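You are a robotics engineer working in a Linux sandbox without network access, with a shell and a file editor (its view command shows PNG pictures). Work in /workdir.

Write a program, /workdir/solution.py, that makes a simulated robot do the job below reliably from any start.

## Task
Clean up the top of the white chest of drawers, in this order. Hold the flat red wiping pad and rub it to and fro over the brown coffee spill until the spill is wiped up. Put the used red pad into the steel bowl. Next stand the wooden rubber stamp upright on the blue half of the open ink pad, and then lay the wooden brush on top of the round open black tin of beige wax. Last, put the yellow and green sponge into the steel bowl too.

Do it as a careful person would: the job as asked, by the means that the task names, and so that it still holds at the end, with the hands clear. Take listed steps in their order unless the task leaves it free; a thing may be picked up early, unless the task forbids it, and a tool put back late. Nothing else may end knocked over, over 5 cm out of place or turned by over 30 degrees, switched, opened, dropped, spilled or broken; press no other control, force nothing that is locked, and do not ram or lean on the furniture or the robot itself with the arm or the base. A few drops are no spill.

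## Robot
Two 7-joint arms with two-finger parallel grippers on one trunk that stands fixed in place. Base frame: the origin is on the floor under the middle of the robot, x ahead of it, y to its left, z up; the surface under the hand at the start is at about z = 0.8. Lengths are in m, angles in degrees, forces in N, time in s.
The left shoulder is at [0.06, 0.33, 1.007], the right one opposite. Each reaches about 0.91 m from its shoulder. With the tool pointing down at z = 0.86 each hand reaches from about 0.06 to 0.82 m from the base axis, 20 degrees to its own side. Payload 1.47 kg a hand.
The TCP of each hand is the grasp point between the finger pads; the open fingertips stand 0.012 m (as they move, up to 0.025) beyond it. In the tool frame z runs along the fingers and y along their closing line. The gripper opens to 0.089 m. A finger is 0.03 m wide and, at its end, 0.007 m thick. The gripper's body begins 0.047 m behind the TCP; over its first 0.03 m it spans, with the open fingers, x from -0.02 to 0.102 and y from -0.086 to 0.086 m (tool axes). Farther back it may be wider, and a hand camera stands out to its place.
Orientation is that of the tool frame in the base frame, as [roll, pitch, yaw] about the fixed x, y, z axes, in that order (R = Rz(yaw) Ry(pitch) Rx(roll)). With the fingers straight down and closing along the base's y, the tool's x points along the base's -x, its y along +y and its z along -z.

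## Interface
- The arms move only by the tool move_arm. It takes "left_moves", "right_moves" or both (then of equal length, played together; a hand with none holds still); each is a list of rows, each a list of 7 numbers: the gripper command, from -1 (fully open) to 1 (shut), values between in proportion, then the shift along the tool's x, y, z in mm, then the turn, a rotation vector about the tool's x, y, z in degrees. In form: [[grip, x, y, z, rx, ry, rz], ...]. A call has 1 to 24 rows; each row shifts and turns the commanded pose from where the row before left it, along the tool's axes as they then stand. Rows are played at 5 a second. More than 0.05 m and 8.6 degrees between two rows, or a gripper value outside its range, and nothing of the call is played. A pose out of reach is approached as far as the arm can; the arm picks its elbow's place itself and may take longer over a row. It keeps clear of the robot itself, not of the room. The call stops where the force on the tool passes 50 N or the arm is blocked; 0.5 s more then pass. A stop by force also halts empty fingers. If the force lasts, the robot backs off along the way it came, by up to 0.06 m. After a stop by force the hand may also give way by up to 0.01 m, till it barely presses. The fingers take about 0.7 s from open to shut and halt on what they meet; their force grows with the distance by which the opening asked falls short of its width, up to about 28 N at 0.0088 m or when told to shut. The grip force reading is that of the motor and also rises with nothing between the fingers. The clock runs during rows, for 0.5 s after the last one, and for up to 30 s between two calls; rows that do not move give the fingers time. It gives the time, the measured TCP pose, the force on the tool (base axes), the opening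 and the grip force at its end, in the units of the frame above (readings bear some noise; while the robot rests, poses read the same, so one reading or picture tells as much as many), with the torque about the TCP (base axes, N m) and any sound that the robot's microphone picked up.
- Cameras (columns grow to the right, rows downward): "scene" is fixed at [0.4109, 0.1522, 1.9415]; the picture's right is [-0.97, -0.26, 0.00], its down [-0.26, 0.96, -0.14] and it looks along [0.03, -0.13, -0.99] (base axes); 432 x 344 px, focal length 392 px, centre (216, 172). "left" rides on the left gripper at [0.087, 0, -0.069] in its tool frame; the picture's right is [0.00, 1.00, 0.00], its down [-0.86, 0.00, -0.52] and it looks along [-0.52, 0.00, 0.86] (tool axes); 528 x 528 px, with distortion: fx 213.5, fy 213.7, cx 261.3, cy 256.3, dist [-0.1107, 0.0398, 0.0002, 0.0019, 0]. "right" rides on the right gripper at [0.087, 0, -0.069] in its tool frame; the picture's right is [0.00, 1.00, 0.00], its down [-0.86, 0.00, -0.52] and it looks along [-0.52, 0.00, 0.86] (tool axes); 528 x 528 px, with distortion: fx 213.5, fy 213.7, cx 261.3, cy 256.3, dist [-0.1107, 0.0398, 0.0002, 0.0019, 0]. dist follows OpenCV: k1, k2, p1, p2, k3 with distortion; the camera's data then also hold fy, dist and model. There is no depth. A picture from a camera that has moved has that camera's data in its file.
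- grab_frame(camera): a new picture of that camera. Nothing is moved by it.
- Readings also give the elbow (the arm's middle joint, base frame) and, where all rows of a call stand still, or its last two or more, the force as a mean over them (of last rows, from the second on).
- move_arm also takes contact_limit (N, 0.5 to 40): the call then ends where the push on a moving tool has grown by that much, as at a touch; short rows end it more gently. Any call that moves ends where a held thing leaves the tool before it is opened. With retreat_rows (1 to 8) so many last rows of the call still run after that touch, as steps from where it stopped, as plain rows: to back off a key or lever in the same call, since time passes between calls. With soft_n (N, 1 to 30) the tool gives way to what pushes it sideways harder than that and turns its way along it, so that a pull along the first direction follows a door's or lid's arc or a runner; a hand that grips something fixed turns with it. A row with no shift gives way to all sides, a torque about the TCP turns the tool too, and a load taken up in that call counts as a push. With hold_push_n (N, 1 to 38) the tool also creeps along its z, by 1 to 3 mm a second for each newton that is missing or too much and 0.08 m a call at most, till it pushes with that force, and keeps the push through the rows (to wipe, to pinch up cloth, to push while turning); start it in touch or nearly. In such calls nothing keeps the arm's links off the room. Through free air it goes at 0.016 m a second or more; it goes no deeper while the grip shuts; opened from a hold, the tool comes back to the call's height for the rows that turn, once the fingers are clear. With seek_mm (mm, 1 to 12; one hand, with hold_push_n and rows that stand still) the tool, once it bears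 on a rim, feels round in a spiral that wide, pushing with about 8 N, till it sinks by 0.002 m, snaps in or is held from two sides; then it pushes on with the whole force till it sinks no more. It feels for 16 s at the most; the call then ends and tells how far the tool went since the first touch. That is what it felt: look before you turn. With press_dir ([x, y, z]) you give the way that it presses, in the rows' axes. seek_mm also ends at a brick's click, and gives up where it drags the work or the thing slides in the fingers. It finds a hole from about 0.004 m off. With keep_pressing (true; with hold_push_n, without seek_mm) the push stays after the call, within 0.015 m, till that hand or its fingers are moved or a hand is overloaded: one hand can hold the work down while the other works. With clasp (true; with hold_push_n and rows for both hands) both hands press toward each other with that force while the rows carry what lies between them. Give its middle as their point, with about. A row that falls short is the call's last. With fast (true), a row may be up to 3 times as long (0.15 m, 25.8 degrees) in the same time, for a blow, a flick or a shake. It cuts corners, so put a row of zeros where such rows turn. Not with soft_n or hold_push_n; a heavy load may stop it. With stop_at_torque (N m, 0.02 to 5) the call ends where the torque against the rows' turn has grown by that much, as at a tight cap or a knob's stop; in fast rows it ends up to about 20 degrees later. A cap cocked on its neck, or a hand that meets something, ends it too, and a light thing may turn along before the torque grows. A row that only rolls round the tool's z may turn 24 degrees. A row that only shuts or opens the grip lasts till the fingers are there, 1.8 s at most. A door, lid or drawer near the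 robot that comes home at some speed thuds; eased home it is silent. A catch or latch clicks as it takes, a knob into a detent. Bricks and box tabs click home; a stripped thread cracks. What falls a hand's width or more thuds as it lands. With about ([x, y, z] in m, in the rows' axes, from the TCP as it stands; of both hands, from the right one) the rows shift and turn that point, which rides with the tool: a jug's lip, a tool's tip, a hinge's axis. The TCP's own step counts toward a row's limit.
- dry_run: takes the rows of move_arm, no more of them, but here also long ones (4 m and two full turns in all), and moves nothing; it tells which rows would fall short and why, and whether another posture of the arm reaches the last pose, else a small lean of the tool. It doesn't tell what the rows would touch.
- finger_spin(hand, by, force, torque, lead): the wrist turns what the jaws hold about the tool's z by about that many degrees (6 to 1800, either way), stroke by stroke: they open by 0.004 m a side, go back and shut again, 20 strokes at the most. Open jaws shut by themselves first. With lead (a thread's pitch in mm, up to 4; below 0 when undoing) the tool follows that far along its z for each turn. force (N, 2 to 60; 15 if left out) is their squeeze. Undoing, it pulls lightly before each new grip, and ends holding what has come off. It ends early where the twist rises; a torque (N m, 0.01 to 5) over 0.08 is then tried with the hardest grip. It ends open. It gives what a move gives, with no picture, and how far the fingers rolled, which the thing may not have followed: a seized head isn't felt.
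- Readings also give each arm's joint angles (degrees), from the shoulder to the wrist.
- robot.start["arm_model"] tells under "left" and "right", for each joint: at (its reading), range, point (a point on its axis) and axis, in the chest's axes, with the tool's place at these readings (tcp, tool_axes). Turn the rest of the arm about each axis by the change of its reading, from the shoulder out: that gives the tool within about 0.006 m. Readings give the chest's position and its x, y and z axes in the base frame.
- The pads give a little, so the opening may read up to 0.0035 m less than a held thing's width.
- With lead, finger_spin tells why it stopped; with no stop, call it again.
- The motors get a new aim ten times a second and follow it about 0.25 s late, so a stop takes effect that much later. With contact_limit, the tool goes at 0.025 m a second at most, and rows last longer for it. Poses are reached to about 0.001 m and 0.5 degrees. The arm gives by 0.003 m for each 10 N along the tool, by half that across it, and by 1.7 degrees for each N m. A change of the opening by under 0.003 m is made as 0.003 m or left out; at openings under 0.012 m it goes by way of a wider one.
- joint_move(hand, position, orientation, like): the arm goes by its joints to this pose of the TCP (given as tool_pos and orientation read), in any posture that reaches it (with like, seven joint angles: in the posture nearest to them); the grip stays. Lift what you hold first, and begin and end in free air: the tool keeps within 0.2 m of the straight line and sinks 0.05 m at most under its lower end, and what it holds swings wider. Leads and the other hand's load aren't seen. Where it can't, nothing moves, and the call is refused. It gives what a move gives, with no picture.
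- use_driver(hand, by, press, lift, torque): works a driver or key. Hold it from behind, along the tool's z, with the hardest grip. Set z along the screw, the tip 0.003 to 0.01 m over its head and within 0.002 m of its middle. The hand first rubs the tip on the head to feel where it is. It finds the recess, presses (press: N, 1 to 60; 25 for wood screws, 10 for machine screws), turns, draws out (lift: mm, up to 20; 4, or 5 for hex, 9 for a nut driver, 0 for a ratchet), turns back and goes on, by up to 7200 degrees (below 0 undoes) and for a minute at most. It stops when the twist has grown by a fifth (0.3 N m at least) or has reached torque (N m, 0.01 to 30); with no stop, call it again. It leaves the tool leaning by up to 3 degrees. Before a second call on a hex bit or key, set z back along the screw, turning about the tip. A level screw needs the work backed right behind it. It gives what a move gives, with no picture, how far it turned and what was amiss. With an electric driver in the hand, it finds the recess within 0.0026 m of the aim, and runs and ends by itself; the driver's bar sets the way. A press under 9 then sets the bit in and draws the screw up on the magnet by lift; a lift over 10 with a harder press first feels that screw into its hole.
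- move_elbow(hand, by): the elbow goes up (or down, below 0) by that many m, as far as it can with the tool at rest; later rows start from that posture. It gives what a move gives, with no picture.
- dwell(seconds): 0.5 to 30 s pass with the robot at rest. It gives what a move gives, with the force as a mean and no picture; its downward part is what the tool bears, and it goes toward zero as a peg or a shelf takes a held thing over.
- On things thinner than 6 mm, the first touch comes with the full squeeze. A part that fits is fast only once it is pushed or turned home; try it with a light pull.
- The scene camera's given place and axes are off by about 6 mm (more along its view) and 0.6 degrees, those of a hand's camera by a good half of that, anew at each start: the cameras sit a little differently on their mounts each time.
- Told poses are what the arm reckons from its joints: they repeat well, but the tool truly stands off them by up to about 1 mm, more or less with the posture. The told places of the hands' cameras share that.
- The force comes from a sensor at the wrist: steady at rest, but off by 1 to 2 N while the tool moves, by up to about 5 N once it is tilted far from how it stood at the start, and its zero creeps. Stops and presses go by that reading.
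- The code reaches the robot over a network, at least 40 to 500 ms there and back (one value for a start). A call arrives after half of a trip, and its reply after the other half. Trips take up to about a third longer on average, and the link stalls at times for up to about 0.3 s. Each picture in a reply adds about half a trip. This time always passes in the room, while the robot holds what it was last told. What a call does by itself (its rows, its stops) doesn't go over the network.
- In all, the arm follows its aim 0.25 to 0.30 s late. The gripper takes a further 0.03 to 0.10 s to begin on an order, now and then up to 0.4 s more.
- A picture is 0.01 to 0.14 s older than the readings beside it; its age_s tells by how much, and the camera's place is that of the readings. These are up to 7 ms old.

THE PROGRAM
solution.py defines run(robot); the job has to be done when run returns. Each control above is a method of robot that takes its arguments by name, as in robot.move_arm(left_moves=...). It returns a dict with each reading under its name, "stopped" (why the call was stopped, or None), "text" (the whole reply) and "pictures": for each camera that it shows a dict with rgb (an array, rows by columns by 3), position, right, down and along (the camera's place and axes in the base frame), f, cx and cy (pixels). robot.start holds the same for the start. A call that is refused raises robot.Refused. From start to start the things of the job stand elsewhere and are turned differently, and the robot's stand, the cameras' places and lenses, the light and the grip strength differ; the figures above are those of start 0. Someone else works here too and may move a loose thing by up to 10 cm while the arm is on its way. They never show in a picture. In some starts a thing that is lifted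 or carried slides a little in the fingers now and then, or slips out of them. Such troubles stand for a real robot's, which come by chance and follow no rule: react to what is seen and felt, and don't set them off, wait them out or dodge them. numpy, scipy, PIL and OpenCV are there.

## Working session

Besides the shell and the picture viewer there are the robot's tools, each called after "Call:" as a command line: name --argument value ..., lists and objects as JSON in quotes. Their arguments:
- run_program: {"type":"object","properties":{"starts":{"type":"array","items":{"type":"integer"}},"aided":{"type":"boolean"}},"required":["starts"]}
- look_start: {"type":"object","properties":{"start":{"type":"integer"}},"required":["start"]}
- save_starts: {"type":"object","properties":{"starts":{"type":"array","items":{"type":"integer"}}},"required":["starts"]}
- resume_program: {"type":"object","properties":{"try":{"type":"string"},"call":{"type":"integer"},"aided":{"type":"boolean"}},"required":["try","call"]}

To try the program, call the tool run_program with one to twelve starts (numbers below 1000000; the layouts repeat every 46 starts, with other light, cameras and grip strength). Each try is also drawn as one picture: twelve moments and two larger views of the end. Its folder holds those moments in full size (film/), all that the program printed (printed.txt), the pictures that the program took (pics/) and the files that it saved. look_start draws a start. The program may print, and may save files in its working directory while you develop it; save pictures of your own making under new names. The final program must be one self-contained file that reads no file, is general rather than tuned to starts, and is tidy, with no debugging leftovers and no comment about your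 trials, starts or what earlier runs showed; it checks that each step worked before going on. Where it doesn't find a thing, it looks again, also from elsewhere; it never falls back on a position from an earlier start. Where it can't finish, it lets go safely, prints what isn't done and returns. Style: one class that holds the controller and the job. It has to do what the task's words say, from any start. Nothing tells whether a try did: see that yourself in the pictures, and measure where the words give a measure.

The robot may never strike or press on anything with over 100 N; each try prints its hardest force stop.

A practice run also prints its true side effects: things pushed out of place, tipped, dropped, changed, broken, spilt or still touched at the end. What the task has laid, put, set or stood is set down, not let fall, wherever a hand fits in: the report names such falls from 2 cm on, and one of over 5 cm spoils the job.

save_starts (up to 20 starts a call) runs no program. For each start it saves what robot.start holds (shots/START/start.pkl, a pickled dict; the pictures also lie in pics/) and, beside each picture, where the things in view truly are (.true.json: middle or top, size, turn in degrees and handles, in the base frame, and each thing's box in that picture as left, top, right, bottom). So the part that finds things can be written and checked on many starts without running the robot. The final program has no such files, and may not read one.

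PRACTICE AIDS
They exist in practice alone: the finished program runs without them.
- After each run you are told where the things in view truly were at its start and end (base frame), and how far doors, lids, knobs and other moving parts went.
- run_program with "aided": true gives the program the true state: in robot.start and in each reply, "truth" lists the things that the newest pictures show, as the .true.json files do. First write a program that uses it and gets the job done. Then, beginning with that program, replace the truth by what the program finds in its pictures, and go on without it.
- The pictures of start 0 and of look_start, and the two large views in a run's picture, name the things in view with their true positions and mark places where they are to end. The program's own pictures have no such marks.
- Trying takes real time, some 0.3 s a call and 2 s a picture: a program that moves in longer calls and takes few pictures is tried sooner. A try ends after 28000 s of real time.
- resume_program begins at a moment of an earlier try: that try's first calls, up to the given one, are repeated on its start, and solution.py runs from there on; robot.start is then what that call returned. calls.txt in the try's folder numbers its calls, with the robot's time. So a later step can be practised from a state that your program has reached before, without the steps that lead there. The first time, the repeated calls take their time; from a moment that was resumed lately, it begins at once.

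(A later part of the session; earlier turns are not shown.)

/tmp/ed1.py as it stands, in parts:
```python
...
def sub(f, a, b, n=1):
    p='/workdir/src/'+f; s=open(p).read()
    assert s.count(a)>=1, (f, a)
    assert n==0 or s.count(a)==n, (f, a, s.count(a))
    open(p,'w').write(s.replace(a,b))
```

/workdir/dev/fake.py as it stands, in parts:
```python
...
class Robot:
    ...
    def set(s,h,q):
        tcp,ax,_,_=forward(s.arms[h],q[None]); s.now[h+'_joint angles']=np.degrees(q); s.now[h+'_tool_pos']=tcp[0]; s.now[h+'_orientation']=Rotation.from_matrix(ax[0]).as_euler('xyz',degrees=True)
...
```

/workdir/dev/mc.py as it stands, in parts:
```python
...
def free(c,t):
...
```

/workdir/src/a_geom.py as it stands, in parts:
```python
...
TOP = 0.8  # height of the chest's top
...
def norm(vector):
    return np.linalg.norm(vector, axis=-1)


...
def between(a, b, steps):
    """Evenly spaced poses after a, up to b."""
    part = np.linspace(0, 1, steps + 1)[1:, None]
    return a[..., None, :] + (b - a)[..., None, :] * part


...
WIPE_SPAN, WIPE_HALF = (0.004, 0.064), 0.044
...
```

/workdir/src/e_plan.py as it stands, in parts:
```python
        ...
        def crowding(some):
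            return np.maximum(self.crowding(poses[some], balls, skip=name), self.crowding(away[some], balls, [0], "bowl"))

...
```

```bash
cd /workdir; (python3 dev/fake.py $(seq 0 22) > /tmp/f0 2>&1 & python3 dev/fake.py $(seq 23 45) > /tmp/f1 2>&1; wait); cat /tmp/f0 /tmp/f1 | grep -c "All done"; cat /tmp/f0 /tmp/f1 | grep -i "trouble\|backoff\|Error" | cut -c1-300; ./build.sh; awk 'length>120{print FILENAME":"FNR": "length}' src/*.py; python3 -m pyflakes solution.py 2>&1 | head; python3 - <<'E'
import ast,re
src=open('/workdir/solution.py').read(); t=ast.parse(src)
names=[n.name for n in ast.walk(t) if isinstance(n,(ast.FunctionDef,))]+[x.id for n in t.body if isinstance(n,ast.Assign) for x in ast.walk(n.targets[0]) if isinstance(x,ast.Name)]
print('unused',[n for n in names if len(re.findall(r'\b'+n+r'\b',src))<2])
E
awk 'length>120' src/*.py; sed -n '245,400p' src/a_geom.py | grep -n "#\|\"\"\"" | cut -c1-170
```

```text
0
AttributeError: 'types.SimpleNamespace' object has no attribute 'quality'
AttributeError: 'types.SimpleNamespace' object has no attribute 'quality'
1735 solution.py
src/a_geom.py:391: 121
src/a_geom.py:402: 121
src/e_plan.py:21: 121
src/e_plan.py:107: 122
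src/e_plan.py:174: 124
src/e_plan.py:213: 126
python3.13: No module named pyflakes
unused ['run', '__init__']
    links = [between(shoulder, elbow, 4), between(crook, wrist, 7), between(wrist, tcp - 0.247 * axes[..., 2], 2)[:, :1]]
    cosines = (rays / norm(rays)[..., None]).astype(np.float32) @ (toward[apart] / far[apart, None]).T.astype(np.float32)
        points[:, 2] = np.maximum(points[:, 2], TOP + thing.floor + 0.004 + 0.0243 * np.cos(lean) + 0.015 * np.sin(lean))
            return np.maximum(self.crowding(poses[some], balls, skip=name), self.crowding(away[some], balls, [0], "bowl"))
        goal = Record(at=goal.at, axes=goal.axes, cost=goal.cost + (turn / 600 if near is None else (turn / 30).clip(0, 1)))
                    rub = np.minimum(stops[free[-1]], along - WIPE_SPAN[0]) - np.maximum(stops[free[0]], along - WIPE_SPAN[1])
1:    """The corners of a thing's parts in the base frame."""
10:    """An upright box or cylinder round these corners."""
22:    """Level distance of points from a prism; below 0 inside it."""
28:# ---------------------------------------------------------------- the arms
43:    """TCP, tool axes, and a point and the axis of each joint, for rows of joint angles."""
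56:    """Damped least squares toward the poses; ease untwists the arm as far as they allow."""
73:    """The posture with the elbow up and the wrist untwisted that reaches a pose."""
81:    """The postures that the arm takes along each way, and whether it keeps up with the way."""
94:    """The least distance from shoulder to wrist that these poses need; the arm has 0.648 m."""
102:    """How far the fingertips stand beyond the TCP; they swing forward as they close."""
107:    """Balls (x, y, z, radius) in a row."""
113:    """Balls that fill the box round these corners."""
121:    """The gripper with its camera and the wrist, as balls in the tool frame."""
143:    """Centres and radii of balls that cover the arm and its tool, for rows of joint angles."""
153:    """Which points the eye sees past these balls."""
```

```bash
cd /workdir; cat build.sh; wc -l src/*.py solution.py; cat dev/fake.py
```

```text
#!/bin/sh
# usage: build.sh [extra files appended for practice]
cd /workdir && cat src/a_geom.py src/b_vision.py src/c_see.py src/d_move.py src/e_plan.py src/f_job.py "$@" > solution.py && python3 -m py_compile solution.py && wc -l solution.py
   404 src/a_geom.py
   238 src/b_vision.py
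   211 src/c_see.py
   259 src/d_move.py
   228 src/e_plan.py
   395 src/f_job.py
  1735 solution.py
  3470 total
import sys,time,pickle,copy,os
os.environ['OMP_NUM_THREADS']='1'; os.environ['OPENBLAS_NUM_THREADS']='1'
sys.path.insert(0,'/workdir/dev')
SRC=''.join(open('/workdir/src/'+f).read() for f in ('a_geom.py','b_vision.py','c_see.py','d_move.py','e_plan.py','f_job.py'))
open('/tmp/sol_%d.py'%os.getpid(),'w').write(SRC)
exec(compile(SRC,'/tmp/sol_%d.py'%os.getpid(),'exec'))
cv2.setNumThreads(1)
from common import load,save,tile,label
np.set_printoptions(precision=3,suppress=True,linewidth=200)
NAMES={'bowl':'steel bowl','pad':'scouring pad','ink pad':'ink pad','tin':'open tin of shoe wax','sponge':'sponge','stamp':'rubber stamp','brush':'pale wax brush','bottle':'proofer spray','jug':'measuring jug','timer':'kitchen timer'}
def offset(T):
    return np.array(T['job card']['centre'][:2])-[0.43,0.35] if 'job card' in T else np.array(T['proofer spray']['centre'][:2])-[0.43,-0.332]
def true_things(T):
    out={}; T=dict(T); o=offset(T)
    T['measuring jug']={'centre':list(o+[0.635,0.49])}; T['kitchen timer']={'centre':list(o+[0.71,0.35])}
    for n,tn in NAMES.items():
        t=T.get(tn) or (T.get('dial') if n=='timer' else None)
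        if not t: continue
        yaw=t.get('yaw',0)
        if 'corners' in t:
            k=np.array(t['corners']); e=max([k[1]-k[0],k[2]-k[1]],key=lambda v:norm(v[:2])); yaw=float(bearing(e))
        if n=='brush': yaw-=90
        rest=RESTS[n][0] if n in RESTS else resting(None,SHAPES[n])
        if n=='bottle' and t.get('tilt',0)>45:
            out[n]=posed(n,RESTS[n][1],*(np.array(t['centre'][:2])-0.11*heading(yaw+93)[:2]),yaw+93,0.0); continue
        out[n]=posed(n,rest,*t['centre'][:2],yaw,0.0); out[n].shown=1
    return out
class Robot:
    class Refused(Exception): pass
    def __init__(s,d):
        s.start=d; s.now={k:v for k,v in d.items() if k!='pictures'}; s.arms={h:arm_model(d,h) for h in SIDES}; s.t=0; s.calls=0; s.heldgap={h:0 for h in SIDES}; s.log=[]
    def set(s,h,q):
        tcp,ax,_,_=forward(s.arms[h],q[None]); s.now[h+'_joint angles']=np.degrees(q); s.now[h+'_tool_pos']=tcp[0]; s.now[h+'_orientation']=Rotation.from_matrix(ax[0]).as_euler('xyz',degrees=True)
    def move_arm(s,left_moves=None,right_moves=None,**kw):
        h='left' if left_moves else 'right'; rows=np.array(left_moves or right_moves)
        assert len(rows)<=24 and norm(rows[:,1:4]).max()<=50 and norm(rows[:,4:]).max()<=8.6 and np.abs(rows[:,0]).max()<=1,rows
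        p=np.array(s.now[h+'_tool_pos']); R=Rotation.from_euler('xyz',s.now[h+'_orientation'],degrees=True).as_matrix(); q=np.radians(s.now[h+'_joint angles'])
        for r in rows:
            p=p+R@r[1:4]/1000; R=R@Rotation.from_rotvec(r[4:],degrees=True).as_matrix()
            q=inverse(s.arms[h],q[None],np.r_[p,angles_of(R)][None],4)[0][0]
        s.set(h,q); s.now[h+'_finger_gap']=max(OPEN*(1-rows[-1,0])/2,s.heldgap[h]); s.now[h+'_grasp_force']=20; s.now['stopped']=None
        s.t+=0.2*len(rows)+0.8; s.calls+=1
        return dict(s.now)
    def joint_move(s,hand,position,orientation,like):
        s.set(hand,np.radians(like)); s.t+=3; s.calls+=1; return dict(s.now)
class Fake(Cleaner):
    def __init__(s,d,T,verbose=False):
        super().__init__(Robot(d)); s.world=true_things(T); s.T=T; s.notes=[]; s.verbose=verbose
    def note(s,t):
        s.notes.append(t)
        if s.verbose: print(t)
    def look(s,*c): return []
    def picture(s,c): return {'rgb':np.zeros((528,528,3),np.uint8)}
    def watch_stamp(s,h): pass
    def find(s,n,v): return s.world.get(n)
    def update(s,views,names=LOOSE):
        shown={n for n in names if n in s.world}
        for n in shown: s.things[n]=copy.copy(s.world[n])
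        return shown
    def begin(s):
        views=[s.view_of(s.now['pictures'][h]) for h in SIDES]
        for h in SIDES: s.swing(h,mirrored(PARK,h))
        off=offset(s.T); s.front,s.right=0.34+off[0],-0.40+off[1]
        s.top=s.inset(GRID)>0; s.update([],names=LOOSE+OTHERS+("jug",))
        cells=norm((GRID-off-[0.51,0.05])/[0.037,0.037])<1; s.truespill=cells
        Cleaner.note_spill(s,views)
        if s.spill is None: s.spill=s.dirty=cells; s.note('NOSPILL')
    def note_spill(s,v): pass
    def residue(s,h): return np.zeros_like(s.spill),np.zeros_like(s.spill)
    def shed(s,h,p):
        s.shedding=True
        try: Cleaner.shed(s,h,p)
        finally: s.shedding=False
    def back_off(s,h): s.note('BACKOFF'); Cleaner.back_off(s,h)
    shedding=False
    def holds(s,h,n):
        if s.shedding: return False
        s.robot.heldgap[h]=s.now[h+'_finger_gap']={'pad':0.007,'stamp':0.031,'brush':0.036,'sponge':0.05}[n]; return True
    def feel(s,h,goal,force=2.5,near=0.01):
        touch=(bool(s.held[h]) or s.gap(h)<0.002 or force==3) and not s.shedding
        s.play(h,s.rows(h,[lifted(goal,0.007) if touch else goal],0.005)); return touch
    def pick(s,name,goal,plan):
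        s.note(f'{name} {plan.hand[0]} g{plan.grasp[3:].round()} r{plan.release[3:].round()}'.replace('. ',' ').replace('.]',']').replace('  ',' '))
        h=super().pick(name,goal,plan)
        if h: del s.world[name]
        return h
    def let_go(s,h):
        l=s.held[h]; p=s.pose(h); R=frames(p[3:]); at=p[:3]+R@l.at; s.robot.heldgap[h]=0
        if norm((at-s.world['bowl'].at)[:2])<0.06: s.in_bowl.add(l.name)
        else:
            rest=max(RESTS[l.name],key=lambda r:r.tip[2]@(R@l.axes)[2]-r.doubt)
            t=posed(l.name,rest,*at[:2],float(bearing((R@l.axes@rest.tip.T)[:,0])),s.floor_under(l.name,at[:2])); t.shown=1; s.world[l.name]=t
        super().let_go(h)
    def shove(s,name,shifts):
        a=s.world[name].at; ok=super().shove(name,shifts)
        if ok: s.world[name].at=s.things[name].at; s.note(f'SHOVE {name} {(s.world[name].at-a)[:2]}')
        return ok
    def stroke(s,h,d):
        r=super().stroke(h,d); s.note(f'stroke {r[0][3]:.0f} {norm(r[0][:3]-r[1][:3]):.2f} {r[2].sum()/d.sum():.2f}'); return r
    def recover(s):
        import traceback
        s.note('TROUBLE '+str(sys.exc_info()[1])); 
        if s.verbose: traceback.print_exc()
        super().recover()
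if __name__=='__main__':
    import io,contextlib
    starts=[int(a) for a in sys.argv[1:] if a!='v']
    for st in starts:
        d,T=load(st); c=Fake(d,T,'v' in sys.argv); t=time.time(); o=io.StringIO()
        if 'v' in sys.argv: c.work()
        else:
            with contextlib.redirect_stdout(o): c.work()
        print(st,f'cpu {time.time()-t:.0f} sim {c.robot.t:.0f} calls {c.robot.calls}',' | '.join(c.notes)[:700],o.getvalue().splitlines()[-1:],flush=True)
```

```bash
cd /workdir; awk 'length>120 {print FILENAME": "FNR": "$0}' src/*.py
```

```text
src/a_geom.py: 391:     links = [between(shoulder, elbow, 4), between(crook, wrist, 7), between(wrist, tcp - 0.247 * axes[..., 2], 2)[:, :1]]
src/a_geom.py: 402:     cosines = (rays / norm(rays)[..., None]).astype(np.float32) @ (toward[apart] / far[apart, None]).T.astype(np.float32)
src/e_plan.py: 21:         points[:, 2] = np.maximum(points[:, 2], TOP + thing.floor + 0.004 + 0.0243 * np.cos(lean) + 0.015 * np.sin(lean))
src/e_plan.py: 107:             return np.maximum(self.crowding(poses[some], balls, skip=name), self.crowding(away[some], balls, [0], "bowl"))
src/e_plan.py: 174:         goal = Record(at=goal.at, axes=goal.axes, cost=goal.cost + (turn / 600 if near is None else (turn / 30).clip(0, 1)))
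src/e_plan.py: 213:                     rub = np.minimum(stops[free[-1]], along - WIPE_SPAN[0]) - np.maximum(stops[free[0]], along - WIPE_SPAN[1])
```

```bash
cd /workdir; sed -n 385,404p src/a_geom.py; echo ------; cat src/e_plan.py
```

```text
def arm_balls(arm, joints, tool_balls):
    """Centres and radii of balls that cover the arm and its tool, for rows of joint angles."""
    tcp, axes, points, lines = forward(arm, joints)
    shoulder, elbow, wrist, forearm = points[:, 0], points[:, 3], points[:, 4], lines[:, 4]
    crook = wrist + forearm * ((elbow - wrist) * forearm).sum(1, keepdims=True)
    links = [between(shoulder, elbow, 4), between(crook, wrist, 7), between(wrist, tcp - 0.247 * axes[..., 2], 2)[:, :1]]
    tool = tool_balls[:, :3] @ axes.transpose(0, 2, 1) + tcp[:, None]
    return np.concatenate(links + [tool], 1), np.r_[LINK_RADII, tool_balls[:, 3]]


def unhidden(eye, points, centres, radii):
    """Which points the eye sees past these balls."""
    toward, rays = centres - eye, points - eye
    far = norm(toward)
    apart = (far > radii + 0.015) & (centres[:, 2] + radii > points[..., 2].min())
    cones = np.sqrt(1 - (radii[apart] / far[apart]) ** 2)
    cosines = (rays / norm(rays)[..., None]).astype(np.float32) @ (toward[apart] / far[apart, None]).T.astype(np.float32)
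    return (cosines < cones).all(-1)

------

    # ------------------------------------------------------------ choosing grasps and releases

    def grasps(self, thing):
        """Poses to grip a thing in, and a cost for each."""
        if thing.name == "pad":
            return self.pinches(thing)
        centre = thing.at + thing.axes @ UP * (KNOB - 0.003 if thing.name == "stamp" else 0.016)
        if thing.name == "stamp" and thing.rest is RESTS["stamp"][0]:
            yaw, tilt = combinations(np.arange(0, 360, 15), [0, 15, 30, 42])
            along = np.zeros(len(yaw))
        elif thing.name == "stamp":
            turn, tilt = combinations([0, 180], [-45, -35, -25, -12, 0, 15, 30, 38, 45, 55, 62])
            yaw, along = bearing(thing.axes @ UP) + turn, np.zeros(len(turn))
        else:
            ends = 0.03 if thing.name == "brush" else 0.016
            turn, tilt, along = combinations([0, 180], [0, 15, 28, 40, 50], np.linspace(-ends, ends, 5))
            yaw, centre = thing.yaw + turn, middle_of(thing)
        points = centre + heading(yaw) * along[:, None]
        lean = np.radians(np.abs(tilt))
        points[:, 2] = np.maximum(points[:, 2], TOP + thing.floor + 0.004 + 0.0243 * np.cos(lean) + 0.015 * np.sin(lean))
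        return np.c_[points, yaw, tilt, 0 * yaw], 0.5 * lean ** 2 + 700 * along ** 2

    def pinches(self, pad):
        """Poses with one fingertip on the top beyond an end of the pad and the other on the pad."""
        end, side, across = combinations([0, 180], [-1, 1], [0, -0.012, 0.012, -0.024, 0.024])
        out, sideways = heading(pad.yaw + end), heading(pad.yaw + end + 90)
        points = pad.at + 0.044 * out + across[:, None] * sideways + 0.025 * UP
        poses = np.c_[points, pad.yaw + end + 90 * side, 0 * side, 3.5 * side]
        backed = np.minimum(self.inset(points + 0.045 * out), self.inset(points - 0.045 * out))
        return poses, np.where(backed < 0.004, np.inf, 60 * np.abs(across) + 30 * (0.02 - backed).clip(0))

    def loads(self, thing, grasps):
        """Where a thing is in the tool frame after these grasps.

        The pad's origin is then in its fold, level with the TCP, and its x points to the flap.
        """
        at, axes = np.tile(thing.at, (len(grasps), 1)), np.tile(thing.axes, (len(grasps), 1, 1))
        if thing.name == "pad":
            flap = grasps[:, 3] + 90 * np.sign(grasps[:, 5])
            axes, grasps = attitudes(flap), grasps * [1, 1, 1, 1, 1, 0]
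            at = grasps[:, :3] + axes[..., 1] * ((at - grasps[:, :3]) * axes[..., 1]).sum(1, keepdims=True)
        back = frames(grasps[:, 3:]).transpose(0, 2, 1)
        return (back @ (at - grasps[:, :3])[..., None])[..., 0], back @ axes

    def load(self, thing, grasp):
        """A thing as it is held after one grasp."""
        (at,), (axes,) = self.loads(thing, grasp[None])
        return held_as(thing, at, axes)

    def goal(self, name):
        """The poses that a thing may end its step in, and a cost for each."""
        target = self.things[TARGETS[name]]
        if name == "stamp":
            turn, slide = combinations(np.arange(0, 360, 15), [0, -0.012, 0.012])
            at, axes = target.at + 0.014 * UP + slide[:, None] * target.axes[:, 0], attitudes(target.yaw + turn)
            cost = 1.2 * np.abs(heading(turn)[:, 1]) + 30 * np.abs(slide)
        elif name == "brush":
            yaw, roll, nearer = combinations(np.arange(0, 360, 10), [0, -11, 11, -22, 22], [0, 0.007, 0.014])
            at = target.at + np.c_[-nearer, 0 * yaw, 0.018 + 0.018 * np.abs(heading(roll)[:, 1])]
            axes, cost = attitudes(yaw, 0, roll), (roll / 16) ** 2 + 50 * nearer
            corners = SHAPES[name][0] @ axes.transpose(0, 2, 1) + at[:, None]
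            cost += crowded(self.room(corners, 0.0, 6, target.name))
        elif name == "sponge":
            yaw, pitch, nearer = combinations(np.arange(0, 360, 15), [0, -15, 15, -30, 30], [0, 0.012, 0.024])
            at = target.at + np.c_[-nearer, 0 * yaw, PAD_LEVEL + 0.02 * np.abs(heading(pitch)[:, 1])]
            axes, cost = attitudes(yaw, pitch), 0.4 * (pitch / 30) ** 2 + 30 * nearer
        else:
            yaw, roll = combinations(np.arange(0, 360, 15), [0, -12, 12, -24, 24])
            axes, cost = attitudes(yaw, 0, roll), 0.4 * (roll / 30) ** 2
            at = target.at + 0.098 * UP - axes @ [-0.013, 0, 0.04]
        return Record(at=at, axes=axes, cost=cost, target=target.name)

    def free_spots(self, thing, near):
        """Poses on the bare top to put a thing down in for a while, and a cost for each.

        A stamp that lies and can't be stood up may be laid down again with its knob toward the robot.
        """
        name = thing.name
        spots = on_top(GRID[::12, ::12][self.inset(GRID[::12, ::12]) > 0.08])
        apart = [beside(prism(part), spots) for other in self.things.values() if other.name != name
                 for part in placed(other)]
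        if self.spill is not None and self.spill.any():
            apart.append(beside(prism(on_top(GRID[self.spill])), spots) - 0.03)
        spare = np.min(apart, 0) - norm(np.concatenate(SHAPES[name])[:, :2]).max()
        costs = 4 * norm(spots[:, :2] - near) + 40 * (0.05 - spare).clip(0) + np.where(spare < 0.012, np.inf, 0)
        spot, yaw = combinations(np.argsort(costs)[:12], np.arange(0, 360, 30))
        at, axes, cost = spots[spot], attitudes(yaw), costs[spot]
        if name == "pad":
            at += WIPE_HEIGHT * UP - 0.025 * heading(yaw)
        elif name == "stamp" and thing.rest.lift:
            lying = axes @ thing.rest.tip
            at = np.r_[at, at + thing.rest.lift * UP - 0.04 * heading(bearing(lying[..., 2]))]
            axes, cost = np.r_[axes, lying], np.r_[cost, cost + np.where(lying[:, 0, 2] < -0.6, 3, np.inf)]
        return Record(at=at, axes=axes, cost=cost, target=None)

    def releases(self, hand, name, at, axes, goal, costs):
        """Pairs of a load's index and a pose that brings that load to the goal, the best first."""
        tools = goal.axes @ axes[:, None].transpose(0, 1, 3, 2)
        poses = np.concatenate([goal.at - (tools @ at[:, None, :, None])[..., 0], angles_of(tools)], -1).reshape(-1, 6)
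        away = lifted(shifted(poses, np.tile(-UNROLL * (name == "pad") * goal.axes[..., 0], (len(at), 1))), 0.07)
        costs = (costs[:, None] + goal.cost).ravel() + np.maximum(self.strain(hand, poses), self.strain(hand, away))
        costs[(np.abs(poses[:, 4]) > 70) | (np.abs(poses[:, 5]) > 35)] = np.inf
        balls = hand_balls(GRIPS[name].release)

        def crowding(some):
            return np.maximum(self.crowding(poses[some], balls, skip=name), self.crowding(away[some], balls, [0], "bowl"))

        for cost, i in cheapest(costs, crowding):
            yield cost, hand, i // len(goal.cost), poses[i]

    def hover(self, pose, name=None):
        """Where the hand waits over a pose, empty or with this thing."""
        clear = {None: TOP + 0.125, "pad": TOP + RIM_HEIGHT + PAD_HANG + 0.015, "sponge": TOP + RIM_HEIGHT + 0.06}
        if name and beside(prism(placed(self.things["bowl"])[0]), pose[:3]) > 0:
            clear = {"pad": TOP + PAD_HANG + 0.02}
        return lifted(pose, max(clear.get(name, 0) - pose[2], 0.035))

    def descent(self, release, load):
        """Three poses that lead down to a release; the pad is laid down from its flap's end."""
        if load.name != "pad":
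            return self.hover(release, load.name), lifted(release, 0.035), release
        over = shifted(release, 0.056 * frames(release[3:]) @ load.axes[:, 0])
        return self.hover(over, "pad"), lifted(over, 0.1), release

    def deliverable(self, hand, joints, start, release, load):
        """Whether the arm can bring a load from a pose to its release."""
        way, balls = self.descent(release, load), hand_balls(GRIPS[load.name].release)
        route = self.route(hand, joints, start, way[0], np.r_[balls, load.balls], True)
        return route is not None and self.glide(hand, route.joints, way, balls) is not None

    def plan(self, name, goal, hands, near=None):
        """The hand, grasp and finger gap that best bring a thing to a goal, or None; near favours a pose."""
        thing, gaps = self.things[name], GRIPS[name].open
        poses, costs = self.grasps(thing)
        costs = costs + sum(0.7 * alike(poses, bad) for bad in self.failed)
        if near is not None:
            costs += 1.5 * (np.abs(wrap(poses[:, 3:] - near[3:])).sum(1) / 40).clip(0, 1)
        costs = np.concatenate([costs + self.crowding(poses, hand_balls(gap), skip=name) + 60 * (gaps[0] - gap)
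                                for gap in gaps])
        grasps, gaps = np.tile(poses, (len(gaps), 1)), np.repeat(gaps, len(poses))
        at, axes = self.loads(thing, grasps)
        options = [self.releases(hand, name, at, axes, goal, costs + self.strain(hand, grasps)) for hand in hands]
        tried, lifts = Counter(), {}
        with self.without(name):
            for _, hand, i, release in heapq.merge(*options, key=lambda option: option[0]):
                hover, lift = self.hover(grasps[i]), self.hover(grasps[i], name)
                if (hand, i) not in lifts:
                    joints = easy_posture(self.arms[hand], hover)
                    lifts[hand, i] = self.glide(hand, joints, [hover, grasps[i], lift], hand_balls(gaps[i]))
                sort = hand, i % len(poses), round(release[4] / 10)
                if lifts[hand, i] is not None and tried[sort] < 2:
                    if self.deliverable(hand, lifts[hand, i], lift, release, self.load(thing, grasps[i])):
                        return Record(hand=hand, grasp=grasps[i], gap=float(gaps[i]), release=release)
                    tried[sort] += 1
                    if sum(tried.values()) > 40:
                        break
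        return None

    @contextmanager
    def without(self, name):
        """Leave a thing out of the room for a while."""
        thing = self.things.pop(name)
        try:
            yield
        finally:
            self.things[name] = thing

    def release_pose(self, hand, goal, near=None):
        """The best pose to let go of the hand's load in; near favours a pose."""
        load, pose = self.held[hand], self.pose(hand)
        tools = angles_of(goal.axes @ load.axes.T)
        turn = np.abs(wrap(tools - (pose if near is None else near)[3:])).sum(1)
        goal = Record(at=goal.at, axes=goal.axes, cost=goal.cost + (turn / 600 if near is None else (turn / 30).clip(0, 1)))
        tried = set()
        for *_, release in self.releases(hand, load.name, load.at[None], load.axes[None], goal, np.zeros(1)):
            sort = tuple((release[3:] / [30, 10, 10]).round())
            if sort not in tried and len(tried) < 40:
                tried.add(sort)
                if self.deliverable(hand, self.joints(hand), pose, release, load):
                    return release
        raise RuntimeError(f"no way to set the {load.name} down")

    def stroke(self, hand, dirty):
        """The two ends of the stroke that best wipes these cells, and the cells that it covers."""
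        load, cells = self.held[hand], GRID[dirty]
        taken = np.zeros(GRID.shape[:2], bool)
        for thing in self.things.values():
            for part in placed(thing):
                taken |= beside(prism(part), GRID) < 0
        spare = cv2.distanceTransform((~taken).astype(np.uint8), cv2.DIST_L2, 5) * CELL
        footprint = np.stack(combinations(np.linspace(*PAD_SPAN, 12), np.linspace(-PAD_HALF, PAD_HALF, 11), [0]), -1)
        balls, options = hand_balls(self.gap(hand)), []
        for yaw in range(0, 360, 15):
            axes = spin(yaw)
            along, across = (cells @ axes[:2, :2]).T
            stops = np.arange(along.min() - WIPE_SPAN[1] + 0.02, along.max() - WIPE_SPAN[0] - 0.01, 0.005)
            lanes = (across.min() + across.max()) / 2 + np.arange(-0.048, 0.049, 0.008)
            points = on_top(np.stack(np.meshgrid(stops, lanes), -1), WIPE_HEIGHT) @ axes.T
            tool = axes @ load.axes.T
            poses = np.concatenate([points - tool @ load.at, np.broadcast_to(angles_of(tool), points.shape)], -1)
            under = (((points[..., None, :] + footprint @ axes.T)[..., :2] - ORIGIN) / CELL).round().astype(int)
            room = spare[under[..., 0].clip(0, spare.shape[0] - 1), under[..., 1].clip(0, spare.shape[1] - 1)].min(-1)
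            cost = np.where((room > 0.004) & (self.inset(points) > 0.03), self.strain(hand, poses), np.inf)
            cost += 0.6 * (1 - room / 0.015).clip(0)
            clear = np.isfinite(cost)
            if clear.any():
                cost[clear] += self.crowding(poses[clear], balls, (0, 0.04)) / 3
            for lane, row, costs in zip(lanes, poses, cost):
                free = max(np.split(np.arange(len(stops)), np.flatnonzero(np.isinf(costs))), key=len)
                free = free[np.isfinite(costs[free])]
                if len(free) > 6:
                    rub = np.minimum(stops[free[-1]], along - WIPE_SPAN[0]) - np.maximum(stops[free[0]], along - WIPE_SPAN[1])
                    worth = (rub / 0.02).clip(0, 1) * ((WIPE_HALF + 0.004 - np.abs(across - lane)) / 0.012).clip(0, 1)
                    if worth.mean() > 0.05:
                        options.append((costs[free].max() - 8 * worth.mean(), row[free[0]], row[free[-1]], worth > 0.3))
        for _, near, far, covers in sorted(options, key=lambda option: option[0])[:40:2]:
            hover = self.over_stroke(near, far)
            route = self.route(hand, self.joints(hand), self.pose(hand), hover, self.tool_balls(hand), True)
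            if route and self.glide(hand, route.joints, [hover, near, far], balls) is not None:
                covered = dirty.copy()
                covered[dirty] = covers
                return near, far, covered
        raise RuntimeError("the pad can't get at the spill")

    def over_stroke(self, near, far):
        """Where the pad hangs before it is laid down at the near end of a stroke."""
        return shifted(near, 0.06 * heading(bearing(far - near)) + (PAD_HANG + 0.02 - WIPE_HEIGHT) * UP)
```

```bash
cd /workdir; cat src/f_job.py
```

```text
    # ------------------------------------------------------------ handling things

    def free_hands(self):
        return [hand for hand in SIDES if not self.held[hand]]

    def pick(self, name, goal, plan):
        """Take a thing as planned, following it if it has moved.

        Return the hand that holds it, or None if from close by it proves to be at its target.
        """
        hand = plan.hand
        for _ in range(4):
            self.aim = plan.grasp
            self.approach(hand, self.hover(self.aim), plan.gap)
            if name not in self.update(self.look(*SIDES)):
                raise RuntimeError(f"the {name} isn't where it was")
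            if self.done(name):
                return None
            plan = self.plan(name, goal(), [hand], near=self.aim)
            if not plan:
                raise RuntimeError(f"the {name} is no longer to be had with the {hand} hand")
            if alike(plan.grasp, self.aim):
                break
        grasp, self.gaps[hand], self.things[name].sure = plan.grasp, plan.gap, 0.0
        self.move(hand, self.hover(grasp), lifted(grasp, 0.045))
        if not self.grip(hand, name, grasp):
            self.set_gap(hand, plan.gap)
            raise RuntimeError(f"the grip missed the {name}")
        self.aim, self.held[hand] = None, self.load(self.things.pop(name), grasp)
        self.move(hand, self.hover(grasp, name), step=0.015)
        return hand

    def grip(self, hand, name, grasp):
        """Come down by feel, see that the thing is still there, shut the fingers and tell whether they hold it.

        The pad's end is gathered into a fold, with the fingers pressing on the top.
        """
        if name == "pad":
            if not self.feel(hand, lifted(grasp, -0.016), 3, 0.014) or self.pose(hand)[2] > grasp[2] + 0.01:
                raise RuntimeError("the fingers didn't come down on the pad")
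        elif self.feel(hand, grasp) and self.pose(hand)[2] > grasp[2] + 0.005:
            raise RuntimeError(f"a finger met something beside the {name}")
        seen = self.find(name, self.look(*SIDES))
        moved = seen and seen.quality > 0.6 and norm(middle_of(seen) - middle_of(self.things[name])) > 0.03
        if moved and self.tries["follow", name] < 3:
            self.aim = None
            self.tries["follow", name] += 1
            raise RuntimeError(f"the {name} has moved")
        pressing = {"hold_push_n": 4} if name == "pad" else {}
        if pressing:
            self.play(hand, np.zeros((2, 6)), **pressing)
        for gap in GRIPS[name].shut:
            self.gaps[hand] = gap
            self.play(hand, np.zeros((3 if pressing else 1, 6)), **pressing)
            if self.holds(hand, name):
                return True
        return False

    def put(self, hand, goal):
        """Set the hand's load down at a goal, following its target if that has moved."""
        load, target = self.held[hand], goal().target
        release = self.release_pose(hand, goal())
        for _ in range(TRIES):
            hover, _, aimed = self.descent(release, load)
            self.travel(hand, hover)
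            if load.name == "stamp":
                self.watch_stamp(hand)
            if target not in self.update(self.look(*SIDES)) | {None}:
                self.sight(hand, hover, target)
            hover, low, release = self.descent(self.release_pose(hand, goal(), near=aimed), load)
            if alike(release, aimed):
                if not alike(self.pose(hand), hover):
                    self.travel(hand, hover)
                self.move(hand, low, step=0.015)
                if self.lower(hand, release, target == "bowl"):
                    return self.let_go(hand)
                self.move(hand, hover, step=0.015)
        raise RuntimeError(f"nothing bears the {load.name} where it should go")

    def lower(self, hand, release, into_bowl):
        """Bring the load down by feel, and tell whether it may be let go."""
        name = self.held[hand].name
        if name != "pad" and not into_bowl:
            return self.feel(hand, lifted(release, -0.007))
        self.feel(hand, release, 4 if name == "pad" else 2.5)
        return True

    def let_go(self, hand):
        """Open the fingers and take them away from the load."""
        load, pose = self.held[hand], self.pose(hand)
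        self.held[hand] = None
        spot, along = carried(pose, load.at[None])[0, :2], frames(pose[3:]) @ load.axes[:, 0]
        if norm(spot - self.things["bowl"].at[:2]) < RIM_RADIUS:
            self.left_in_bowl.add(load.name)
        elif load.name != "pad":
            floor = self.floor_under(load.name, spot)
            self.things[load.name] = posed(load.name, RESTS[load.name][0], *spot, bearing(along), floor)
        if load.name == "pad":
            return self.shed(hand, along)
        self.set_gap(hand, GRIPS[load.name].release)
        if load.name == "sponge":
            self.leave_sponge(hand)
        else:
            self.move(hand, lifted(pose, 0.03), step=0.015)
        self.move(hand, lifted(pose, 0.07), step=0.015)
        if load.name in self.things:
            self.update(self.look(*SIDES))

    def leave_sponge(self, hand):
        """Lift the open fingers and see that the sponge falls behind; if it has snagged on one, strip it off."""
        pose = self.pose(hand)
        for _ in range(TRIES):
            near = green_share(self.picture(hand))
            self.move(hand, lifted(pose, 0.04), step=0.015)
            if green_share(self.picture(hand)) < max(0.87 * near, 0.08):
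                return
            self.feel(hand, lifted(pose, 0.02))
            self.set_gap(hand, 0.0)
            self.move(hand, lifted(pose, 0.04), step=0.015)
            self.set_gap(hand, GRIPS["sponge"].release)
            self.feel(hand, pose)
        raise RuntimeError("the sponge clings to the fingers")

    def shed(self, hand, flap):
        """Let the pad's fold unroll, and feel that the pad has stayed behind."""
        pose = self.pose(hand)
        for _ in range(3):
            for gap, away, rise in SHEDDING:
                self.gaps[hand] = gap
                self.feel(hand, shifted(pose, rise * UP - away * flap), 3)
            self.move(hand, lifted(self.pose(hand), 0.052), step=0.01)
            self.set_gap(hand, 0.0)
            if not self.holds(hand, "pad"):
                return
            self.feel(hand, pose, 4)
        self.set_gap(hand, OPEN)
        raise RuntimeError("the pad clings to the fingers")

    def carry(self, name, goal):
        """Take a thing to a goal; tell whether there was a way to."""
        plan = self.plan(name, goal(), self.free_hands())
        if plan and self.pick(name, goal, plan):
            self.put(plan.hand, goal)
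        return plan is not None

    def set_aside(self, name, near):
        """Put a thing down on a free spot; tell whether there was a way to."""
        return self.carry(name, lambda: self.free_spots(self.things.get(name) or self.load_of(name), near))

    def apart(self, name, points):
        """How far a thing is from the nearest of these points, seen from above."""
        return min(beside(prism(part), points).min() for part in placed(self.things[name]))

    def move_off(self, name, points, near):
        """Set a thing aside, or else slide it away from these points; tell whether there was a way to."""
        if name != "ink pad" and self.set_aside(name, near):
            return True
        shifts = heading(np.arange(0, 360, 15.0)) * (0.024 if name == "ink pad" else 0.05)
        gains = [self.apart(name, points - shift) for shift in shifts]
        return self.shove(name, shifts[np.argsort(gains)[:-12:-1]])

    def make_room(self, name, roomy):
        """Move a thing that keeps the hands from this one; tell whether there was one."""
        others = list(TARGETS)[list(TARGETS).index(name) + 1:]
        if name == "stamp" and not self.displaced.any():
            others.append("ink pad")
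        handle = placed(self.things[name])[-1]
        for other in filter(self.things.get, others):
            with self.without(other):
                freed = self.plan(name, self.free_spots(self.things[name], roomy), self.free_hands())
            if (freed or self.apart(other, handle) < 0.02) and self.move_off(other, handle, roomy):
                return True
        return False

    def bring(self, name):
        """Take a thing to its target, or else make that easier."""
        target, roomy = functools.partial(self.goal, name), np.array([self.front + 0.17, 0.0])
        if self.carry(name, target):
            return
        self.inspect(name)
        length, turn = combinations([0.08, 0.06, 0.04], np.arange(-120, 121, 10))
        shifts = length[:, None] * heading(180 + turn)
        if not (self.done(name) or self.carry(name, target) or self.set_aside(name, roomy)
                or self.make_room(name, roomy) or self.shove(name, shifts[np.argsort(shifts[:, 0])])):
            raise RuntimeError(f"no way to get at the {name}")

    def shove(self, name, shifts):
        """Slide a thing by the first of these shifts that has room; tell whether there was one."""
        hands = self.free_hands()
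        for _ in range(4):
            before, plan = self.things[name].at, self.plan_shove(name, shifts, hands)
            if not plan:
                return False
            hand, hands = plan.hand, [plan.hand]
            self.approach(hand, self.hover(plan.start), 0.0)
            if name not in self.update(self.look(*SIDES)):
                raise RuntimeError(f"the {name} isn't where it was")
            if norm(self.things[name].at - before) < 0.015:
                break
        start = shifted(plan.start, self.things[name].at - before)
        self.move(hand, self.hover(start), lifted(start, 0.045))
        if not self.feel(hand, lifted(start, -0.012), near=0.02) or self.pose(hand)[2] > start[2] + 0.01:
            raise RuntimeError(f"the fingers missed the {name}")
        down = (frames(start[3:]).T @ -UP).tolist()
        self.play(hand, np.zeros((2, 6)), hold_push_n=6, press_dir=down)
        self.play(hand, self.rows(hand, [shifted(self.pose(hand), plan.shift)], 0.005), hold_push_n=6, press_dir=down)
        self.things[name].at, self.things[name].sure = self.things[name].at + plan.shift, 0.0
        self.displaced += plan.shift * (name == "ink pad")
        self.move(hand, self.hover(self.pose(hand)), step=0.015)
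        return True

    def plan_shove(self, name, shifts, hands):
        """The hand, the pose to press shut fingers on a thing in and the shift to slide it by, or None."""
        thing, balls = self.things[name], hand_balls(0.0)
        box = prism(placed(thing)[-1])
        body = np.concatenate([packed(part, 0.004) for part in SHAPES[name]])[:, :3] @ thing.axes.T + thing.at
        body[:, 2] = body[:, 2].clip(TOP + 0.004)
        yaw, tilt = combinations(np.arange(0, 360, 15), [0, 15, 30, 45])
        angles = np.c_[yaw, tilt, 0 * yaw]
        tips = frames(angles) @ [0, 0, finger_reach(0.0)] - UP * 0.015 * heading(tilt)[:, 1:2]
        with self.without(name):
            least = min(self.room(body, 0.004, 1e6), 0.008) - 0.002
            for shift in shifts:
                # A thing doesn't roll over if more than its height of it lies ahead of the fingers.
                ahead = (box.top - TOP) * shift / norm(shift)
                points = np.r_[box.at, box.top] - np.outer(np.linspace(0, 0.6, 7), ahead)
                point = points[max((beside(box, points) < -0.011).sum() - 1, 0)]
                if (beside(box, point + 1.05 * ahead) > 0 or self.room(body + shift, 0.004, 1e6) < least
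                        or self.inset(point + shift) < 0.04):
                    continue
                poses, ends = np.c_[point - tips, angles], np.c_[point + shift - tips, angles]
                cost = 2 * np.radians(tilt) ** 2 + self.crowding(poses, balls) + self.crowding(ends, balls)
                options = [(c, hand, i) for hand in hands for i, c in enumerate(cost + self.strain(hand, poses))]
                for c, hand, i in sorted(options)[:8]:
                    way = [self.hover(poses[i]), poses[i], ends[i], self.hover(ends[i])]
                    if c < np.inf and self.glide(hand, easy_posture(self.arms[hand], way[0]), way, balls) is not None:
                        return Record(hand=hand, start=poses[i], shift=shift)
        return None

    def recover(self):
        """After a mishap, set down what the hands hold and take them clear."""
        if self.aim is not None:
            self.aim, self.failed = None, self.failed + [self.aim]
        for hand in SIDES:
            pose, load = self.pose(hand), self.held[hand]
            if load:
                try:
                    self.put(hand, lambda: self.free_spots(load, pose[:2]))
                except (RuntimeError, self.robot.Refused):
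                    if self.held[hand]:
                        self.feel(hand, np.r_[self.pose(hand)[:2], TOP + 0.015, self.pose(hand)[3:]])
                        self.let_go(hand)
            elif pose[2] < TOP + 0.12:
                self.set_gap(hand, self.gaps[hand])
                self.play(hand, self.rows(hand, [self.hover(pose)], 0.015))

    # ------------------------------------------------------------ the steps

    def note_spill(self, views):
        """Add the coffee that these views show to what has to be wiped."""
        wet, _ = self.stain(views, "brown", 0.004)
        patches = blobs(grown(grown(wet, -0.004), 0.004), 0.0003)
        if self.spill is None and patches:
            self.spill = self.dirty = patches[0]
        elif self.spill is not None:
            fresh = wet & grown(self.spill, 0.05) & ~grown(self.spill, 0.004)
            fresh = grown(grown(fresh, -0.002), 0.002)
            self.spill, self.dirty = self.spill | fresh, self.dirty | fresh

    def clear_spill(self):
        """Move one thing that would be in the pad's way off the spill; tell if there was one."""
        cells = on_top(GRID[self.dirty])
        for name in filter(self.things.get, ("stamp", "brush", "sponge", "ink pad")):
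            if self.apart(name, cells) < 0.014 * (1 + self.tries["wipe"]) and self.tries["clear", name] < 4:
                self.tries["clear", name] += 1
                if self.move_off(name, cells, self.things[name].at[:2]):
                    return True
        return False

    def wipe(self, hand):
        """Rub the pad to and fro until all of the spill has been covered and none of it shows."""
        for _ in range(TRIES):
            near, far, covered = self.stroke(hand, self.dirty)
            hover = self.over_stroke(near, far)
            self.travel(hand, hover)
            self.move(hand, shifted(hover, -0.035 * UP), shifted(near, 0.01 * UP), step=0.01)
            self.play(hand, np.zeros((2, 6)), hold_push_n=6)
            for _ in range(3):
                near[2] = far[2] = self.pose(hand)[2]
                if self.play(hand, self.rows(hand, [far, near], 0.02), hold_push_n=6):
                    raise RuntimeError("the pad ran into something")
            self.move(hand, np.r_[near[:2], hover[2:]], step=0.015)
            wet, known = self.residue(hand)
            self.dirty = wet | self.dirty & ~covered & ~known
            if self.dirty.sum() * CELL ** 2 < SPECK:
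                self.dirty = None
                return
        raise RuntimeError("some of the spill is left")

    def residue(self, hand):
        """The coffee that still shows where the spill was, and the cells that were seen."""
        views = self.look(*SIDES)
        self.update(views)
        wet, known = self.stain(views, "stained", 0.016)
        for side in (SIDES[hand], -SIDES[hand]):
            aside = np.r_[GRID[self.spill].mean(0) + [-0.03, 0.1 * side], self.pose(hand)[2:]]
            if known[self.spill].mean() < 0.9 and self.take_route(hand, aside):
                views += self.look(*SIDES)
                wet, known = self.stain(views, "stained", 0.016)
        return wet & grown(self.spill, 0.02), known

    def use_pad(self):
        """Wipe up what is left of the spill and put the pad into the bowl."""
        wiping = not self.wiped() and self.tries["wipe"] < 4
        if wiping:
            self.note_spill(self.views)
            if self.spill is None:
                self.note_spill(self.look("scene"))
            if self.spill is None:
                raise RuntimeError("can't find the spill")
            if self.clear_spill():
                return
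        goal = functools.partial(self.goal, "pad")
        plan = self.plan("pad", goal(), self.free_hands())
        if not plan:
            if self.shove("pad", 0.04 * heading(np.array([45, 0, 90, -45, 135, -90, 180]))):
                return
            raise RuntimeError("no way to get at the pad")
        hand = self.pick("pad", goal, plan)
        if wiping:
            self.tries["wipe"] += 1
            self.wipe(hand)
        self.put(hand, goal)

    def wiped(self):
        return self.spill is not None and self.dirty is None

    def done(self, name):
        """Whether the last survey showed a thing where its step wants it."""
        if TARGETS[name] == "bowl":
            return name in self.in_bowl
        if not {name, TARGETS[name]} <= self.shown & self.things.keys():
            return False
        thing, target = self.things[name], self.things[TARGETS[name]]
        if name == "stamp":
            return thing.rest is RESTS[name][0] and beside(prism(placed(target, [FELT])[0]), thing.at) < -0.014
        return norm((thing.at - target.at)[:2]) < 0.026

    def advance(self):
        """Look, and work on the first step that isn't done; tell whether there was one."""
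        self.survey()
        for name, target in TARGETS.items():
            if self.done(name) or self.tries[name] == TRIES:
                continue
            self.tries[name] += 1
            self.seek(name, target)
            if self.done(name):
                continue
            if name == "pad":
                self.use_pad()
            elif not (name == "stamp" and norm(self.displaced) > 0.03 and self.shove("ink pad", [-self.displaced])):
                self.bring(name)
            return True
        return False

    def begin(self):
        """Find the top of the chest and all that is on it, from the start and from the side."""
        views = [self.view_of(self.now["pictures"][hand]) for hand in SIDES]
        for hand in SIDES:
            self.swing(hand, mirrored(PARK, hand))
        views += self.look(*SIDES)
        self.front, self.right = find_top(views)
        self.top = self.inset(GRID) > 0
        self.update(views, LOOSE[:1] + OTHERS + LOOSE[1:] + ("jug",))
        self.note_spill(views)

    def work(self):
        self.begin()
        for _ in range(TRIES * len(TARGETS) + 1):
            try:
                if not self.advance():
                    break
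            except (RuntimeError, self.robot.Refused) as trouble:
                print(f"Trouble: {trouble}")
                with suppress(RuntimeError, self.robot.Refused):
                    self.recover()
        undone = [f"the {name} isn't at the {target}" for name, target in TARGETS.items() if not self.done(name)]
        if not self.wiped():
            undone.insert(0, "the spill isn't wiped up")
        print("Not done: " + "; ".join(undone) if undone else "All done.")


def run(robot):
    Cleaner(robot).work()
```

```bash
cd /workdir; cat > /tmp/e_wrap.py <<'EOF'
exec(open('/tmp/ed1.py').read())
sub('a_geom.py','''    links = [between(shoulder, elbow, 4), between(crook, wrist, 7), between(wrist, tcp - 0.247 * axes[..., 2], 2)[:, :1]]
''','''    flange = tcp - 0.247 * axes[..., 2]
    links = [between(shoulder, elbow, 4), between(crook, wrist, 7), between(wrist, flange, 2)[:, :1]]
''')
sub('a_geom.py','''    cosines = (rays / norm(rays)[..., None]).astype(np.float32) @ (toward[apart] / far[apart, None]).T.astype(np.float32)
    return (cosines < cones).all(-1)''','''    rays, toward = rays / norm(rays)[..., None], toward[apart] / far[apart, None]
    return (rays.astype(np.float32) @ toward.T.astype(np.float32) < cones).all(-1)''')
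sub('e_plan.py','''        points[:, 2] = np.maximum(points[:, 2], TOP + thing.floor + 0.004 + 0.0243 * np.cos(lean) + 0.015 * np.sin(lean))
''','''        lowest = TOP + thing.floor + 0.004 + 0.0243 * np.cos(lean) + 0.015 * np.sin(lean)
        points[:, 2] = np.maximum(points[:, 2], lowest)
''')
sub('e_plan.py','''            return np.maximum(self.crowding(poses[some], balls, skip=name), self.crowding(away[some], balls, [0], "bowl"))
''','''            leaving = self.crowding(away[some], balls, [0], "bowl")
            return np.maximum(self.crowding(poses[some], balls, skip=name), leaving)
''')
sub('e_plan.py','''        goal = Record(at=goal.at, axes=goal.axes, cost=goal.cost + (turn / 600 if near is None else (turn / 30).clip(0, 1)))
        tried = set()
''','''        cost = goal.cost + (turn / 600 if near is None else (turn / 30).clip(0, 1))
        goal, tried = Record(at=goal.at, axes=goal.axes, cost=cost), set()
''')
sub('e_plan.py','''                    rub = np.minimum(stops[free[-1]], along - WIPE_SPAN[0]) - np.maximum(stops[free[0]], along - WIPE_SPAN[1])
''','''                    first, last = stops[free[[0, -1]]]
                    rub = np.minimum(last, along - WIPE_SPAN[0]) - np.maximum(first, along - WIPE_SPAN[1])
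''')
EOF
cat /tmp/ed1.py; python3 /tmp/e_wrap.py; 
sed -i 's/    def find(s,n,v): return s.world.get(n)/    def find(s,n,v):\n        t=s.world.get(n)\n        if t: t.quality=1\n        return t/' dev/fake.py
./build.sh; awk 'length>120' solution.py; (timeout 100 python3 dev/fake.py 0 1 2 3 4 > /tmp/f1.txt 2>&1 &  timeout 100 python3 dev/fake.py 22 23 24 25 26 > /tmp/f2.txt 2>&1; wait); cut -c1-40 /tmp/f1.txt /tmp/f2.txt; grep -c "All done" /tmp/f1.txt /tmp/f2.txt
```

```text
import re
def sub(f, a, b, n=1):
    p='/workdir/src/'+f; s=open(p).read()
    assert s.count(a)>=1, (f, a)
    assert n==0 or s.count(a)==n, (f, a, s.count(a))
    open(p,'w').write(s.replace(a,b))
1739 solution.py
0 cpu 7 sim 162 calls 72 pad r g[33 0 -4
1 cpu 7 sim 157 calls 70 pad r g[15 0 -4
2 cpu 8 sim 170 calls 77 pad r g[-54  0 
3 cpu 7 sim 151 calls 70 pad r g[92 0 4]
4 cpu 9 sim 185 calls 87 pad r g[8 0 4] 
22 cpu 14 sim 164 calls 74 pad r g[ 4 0 
23 cpu 9 sim 187 calls 81 pad r g[-37  0
24 cpu 7 sim 143 calls 66 pad r g[98 0 4
25 cpu 7 sim 151 calls 69 pad r g[103  0
26 cpu 9 sim 156 calls 71 pad r g[-47  0
/tmp/f1.txt:5
/tmp/f2.txt:5
```

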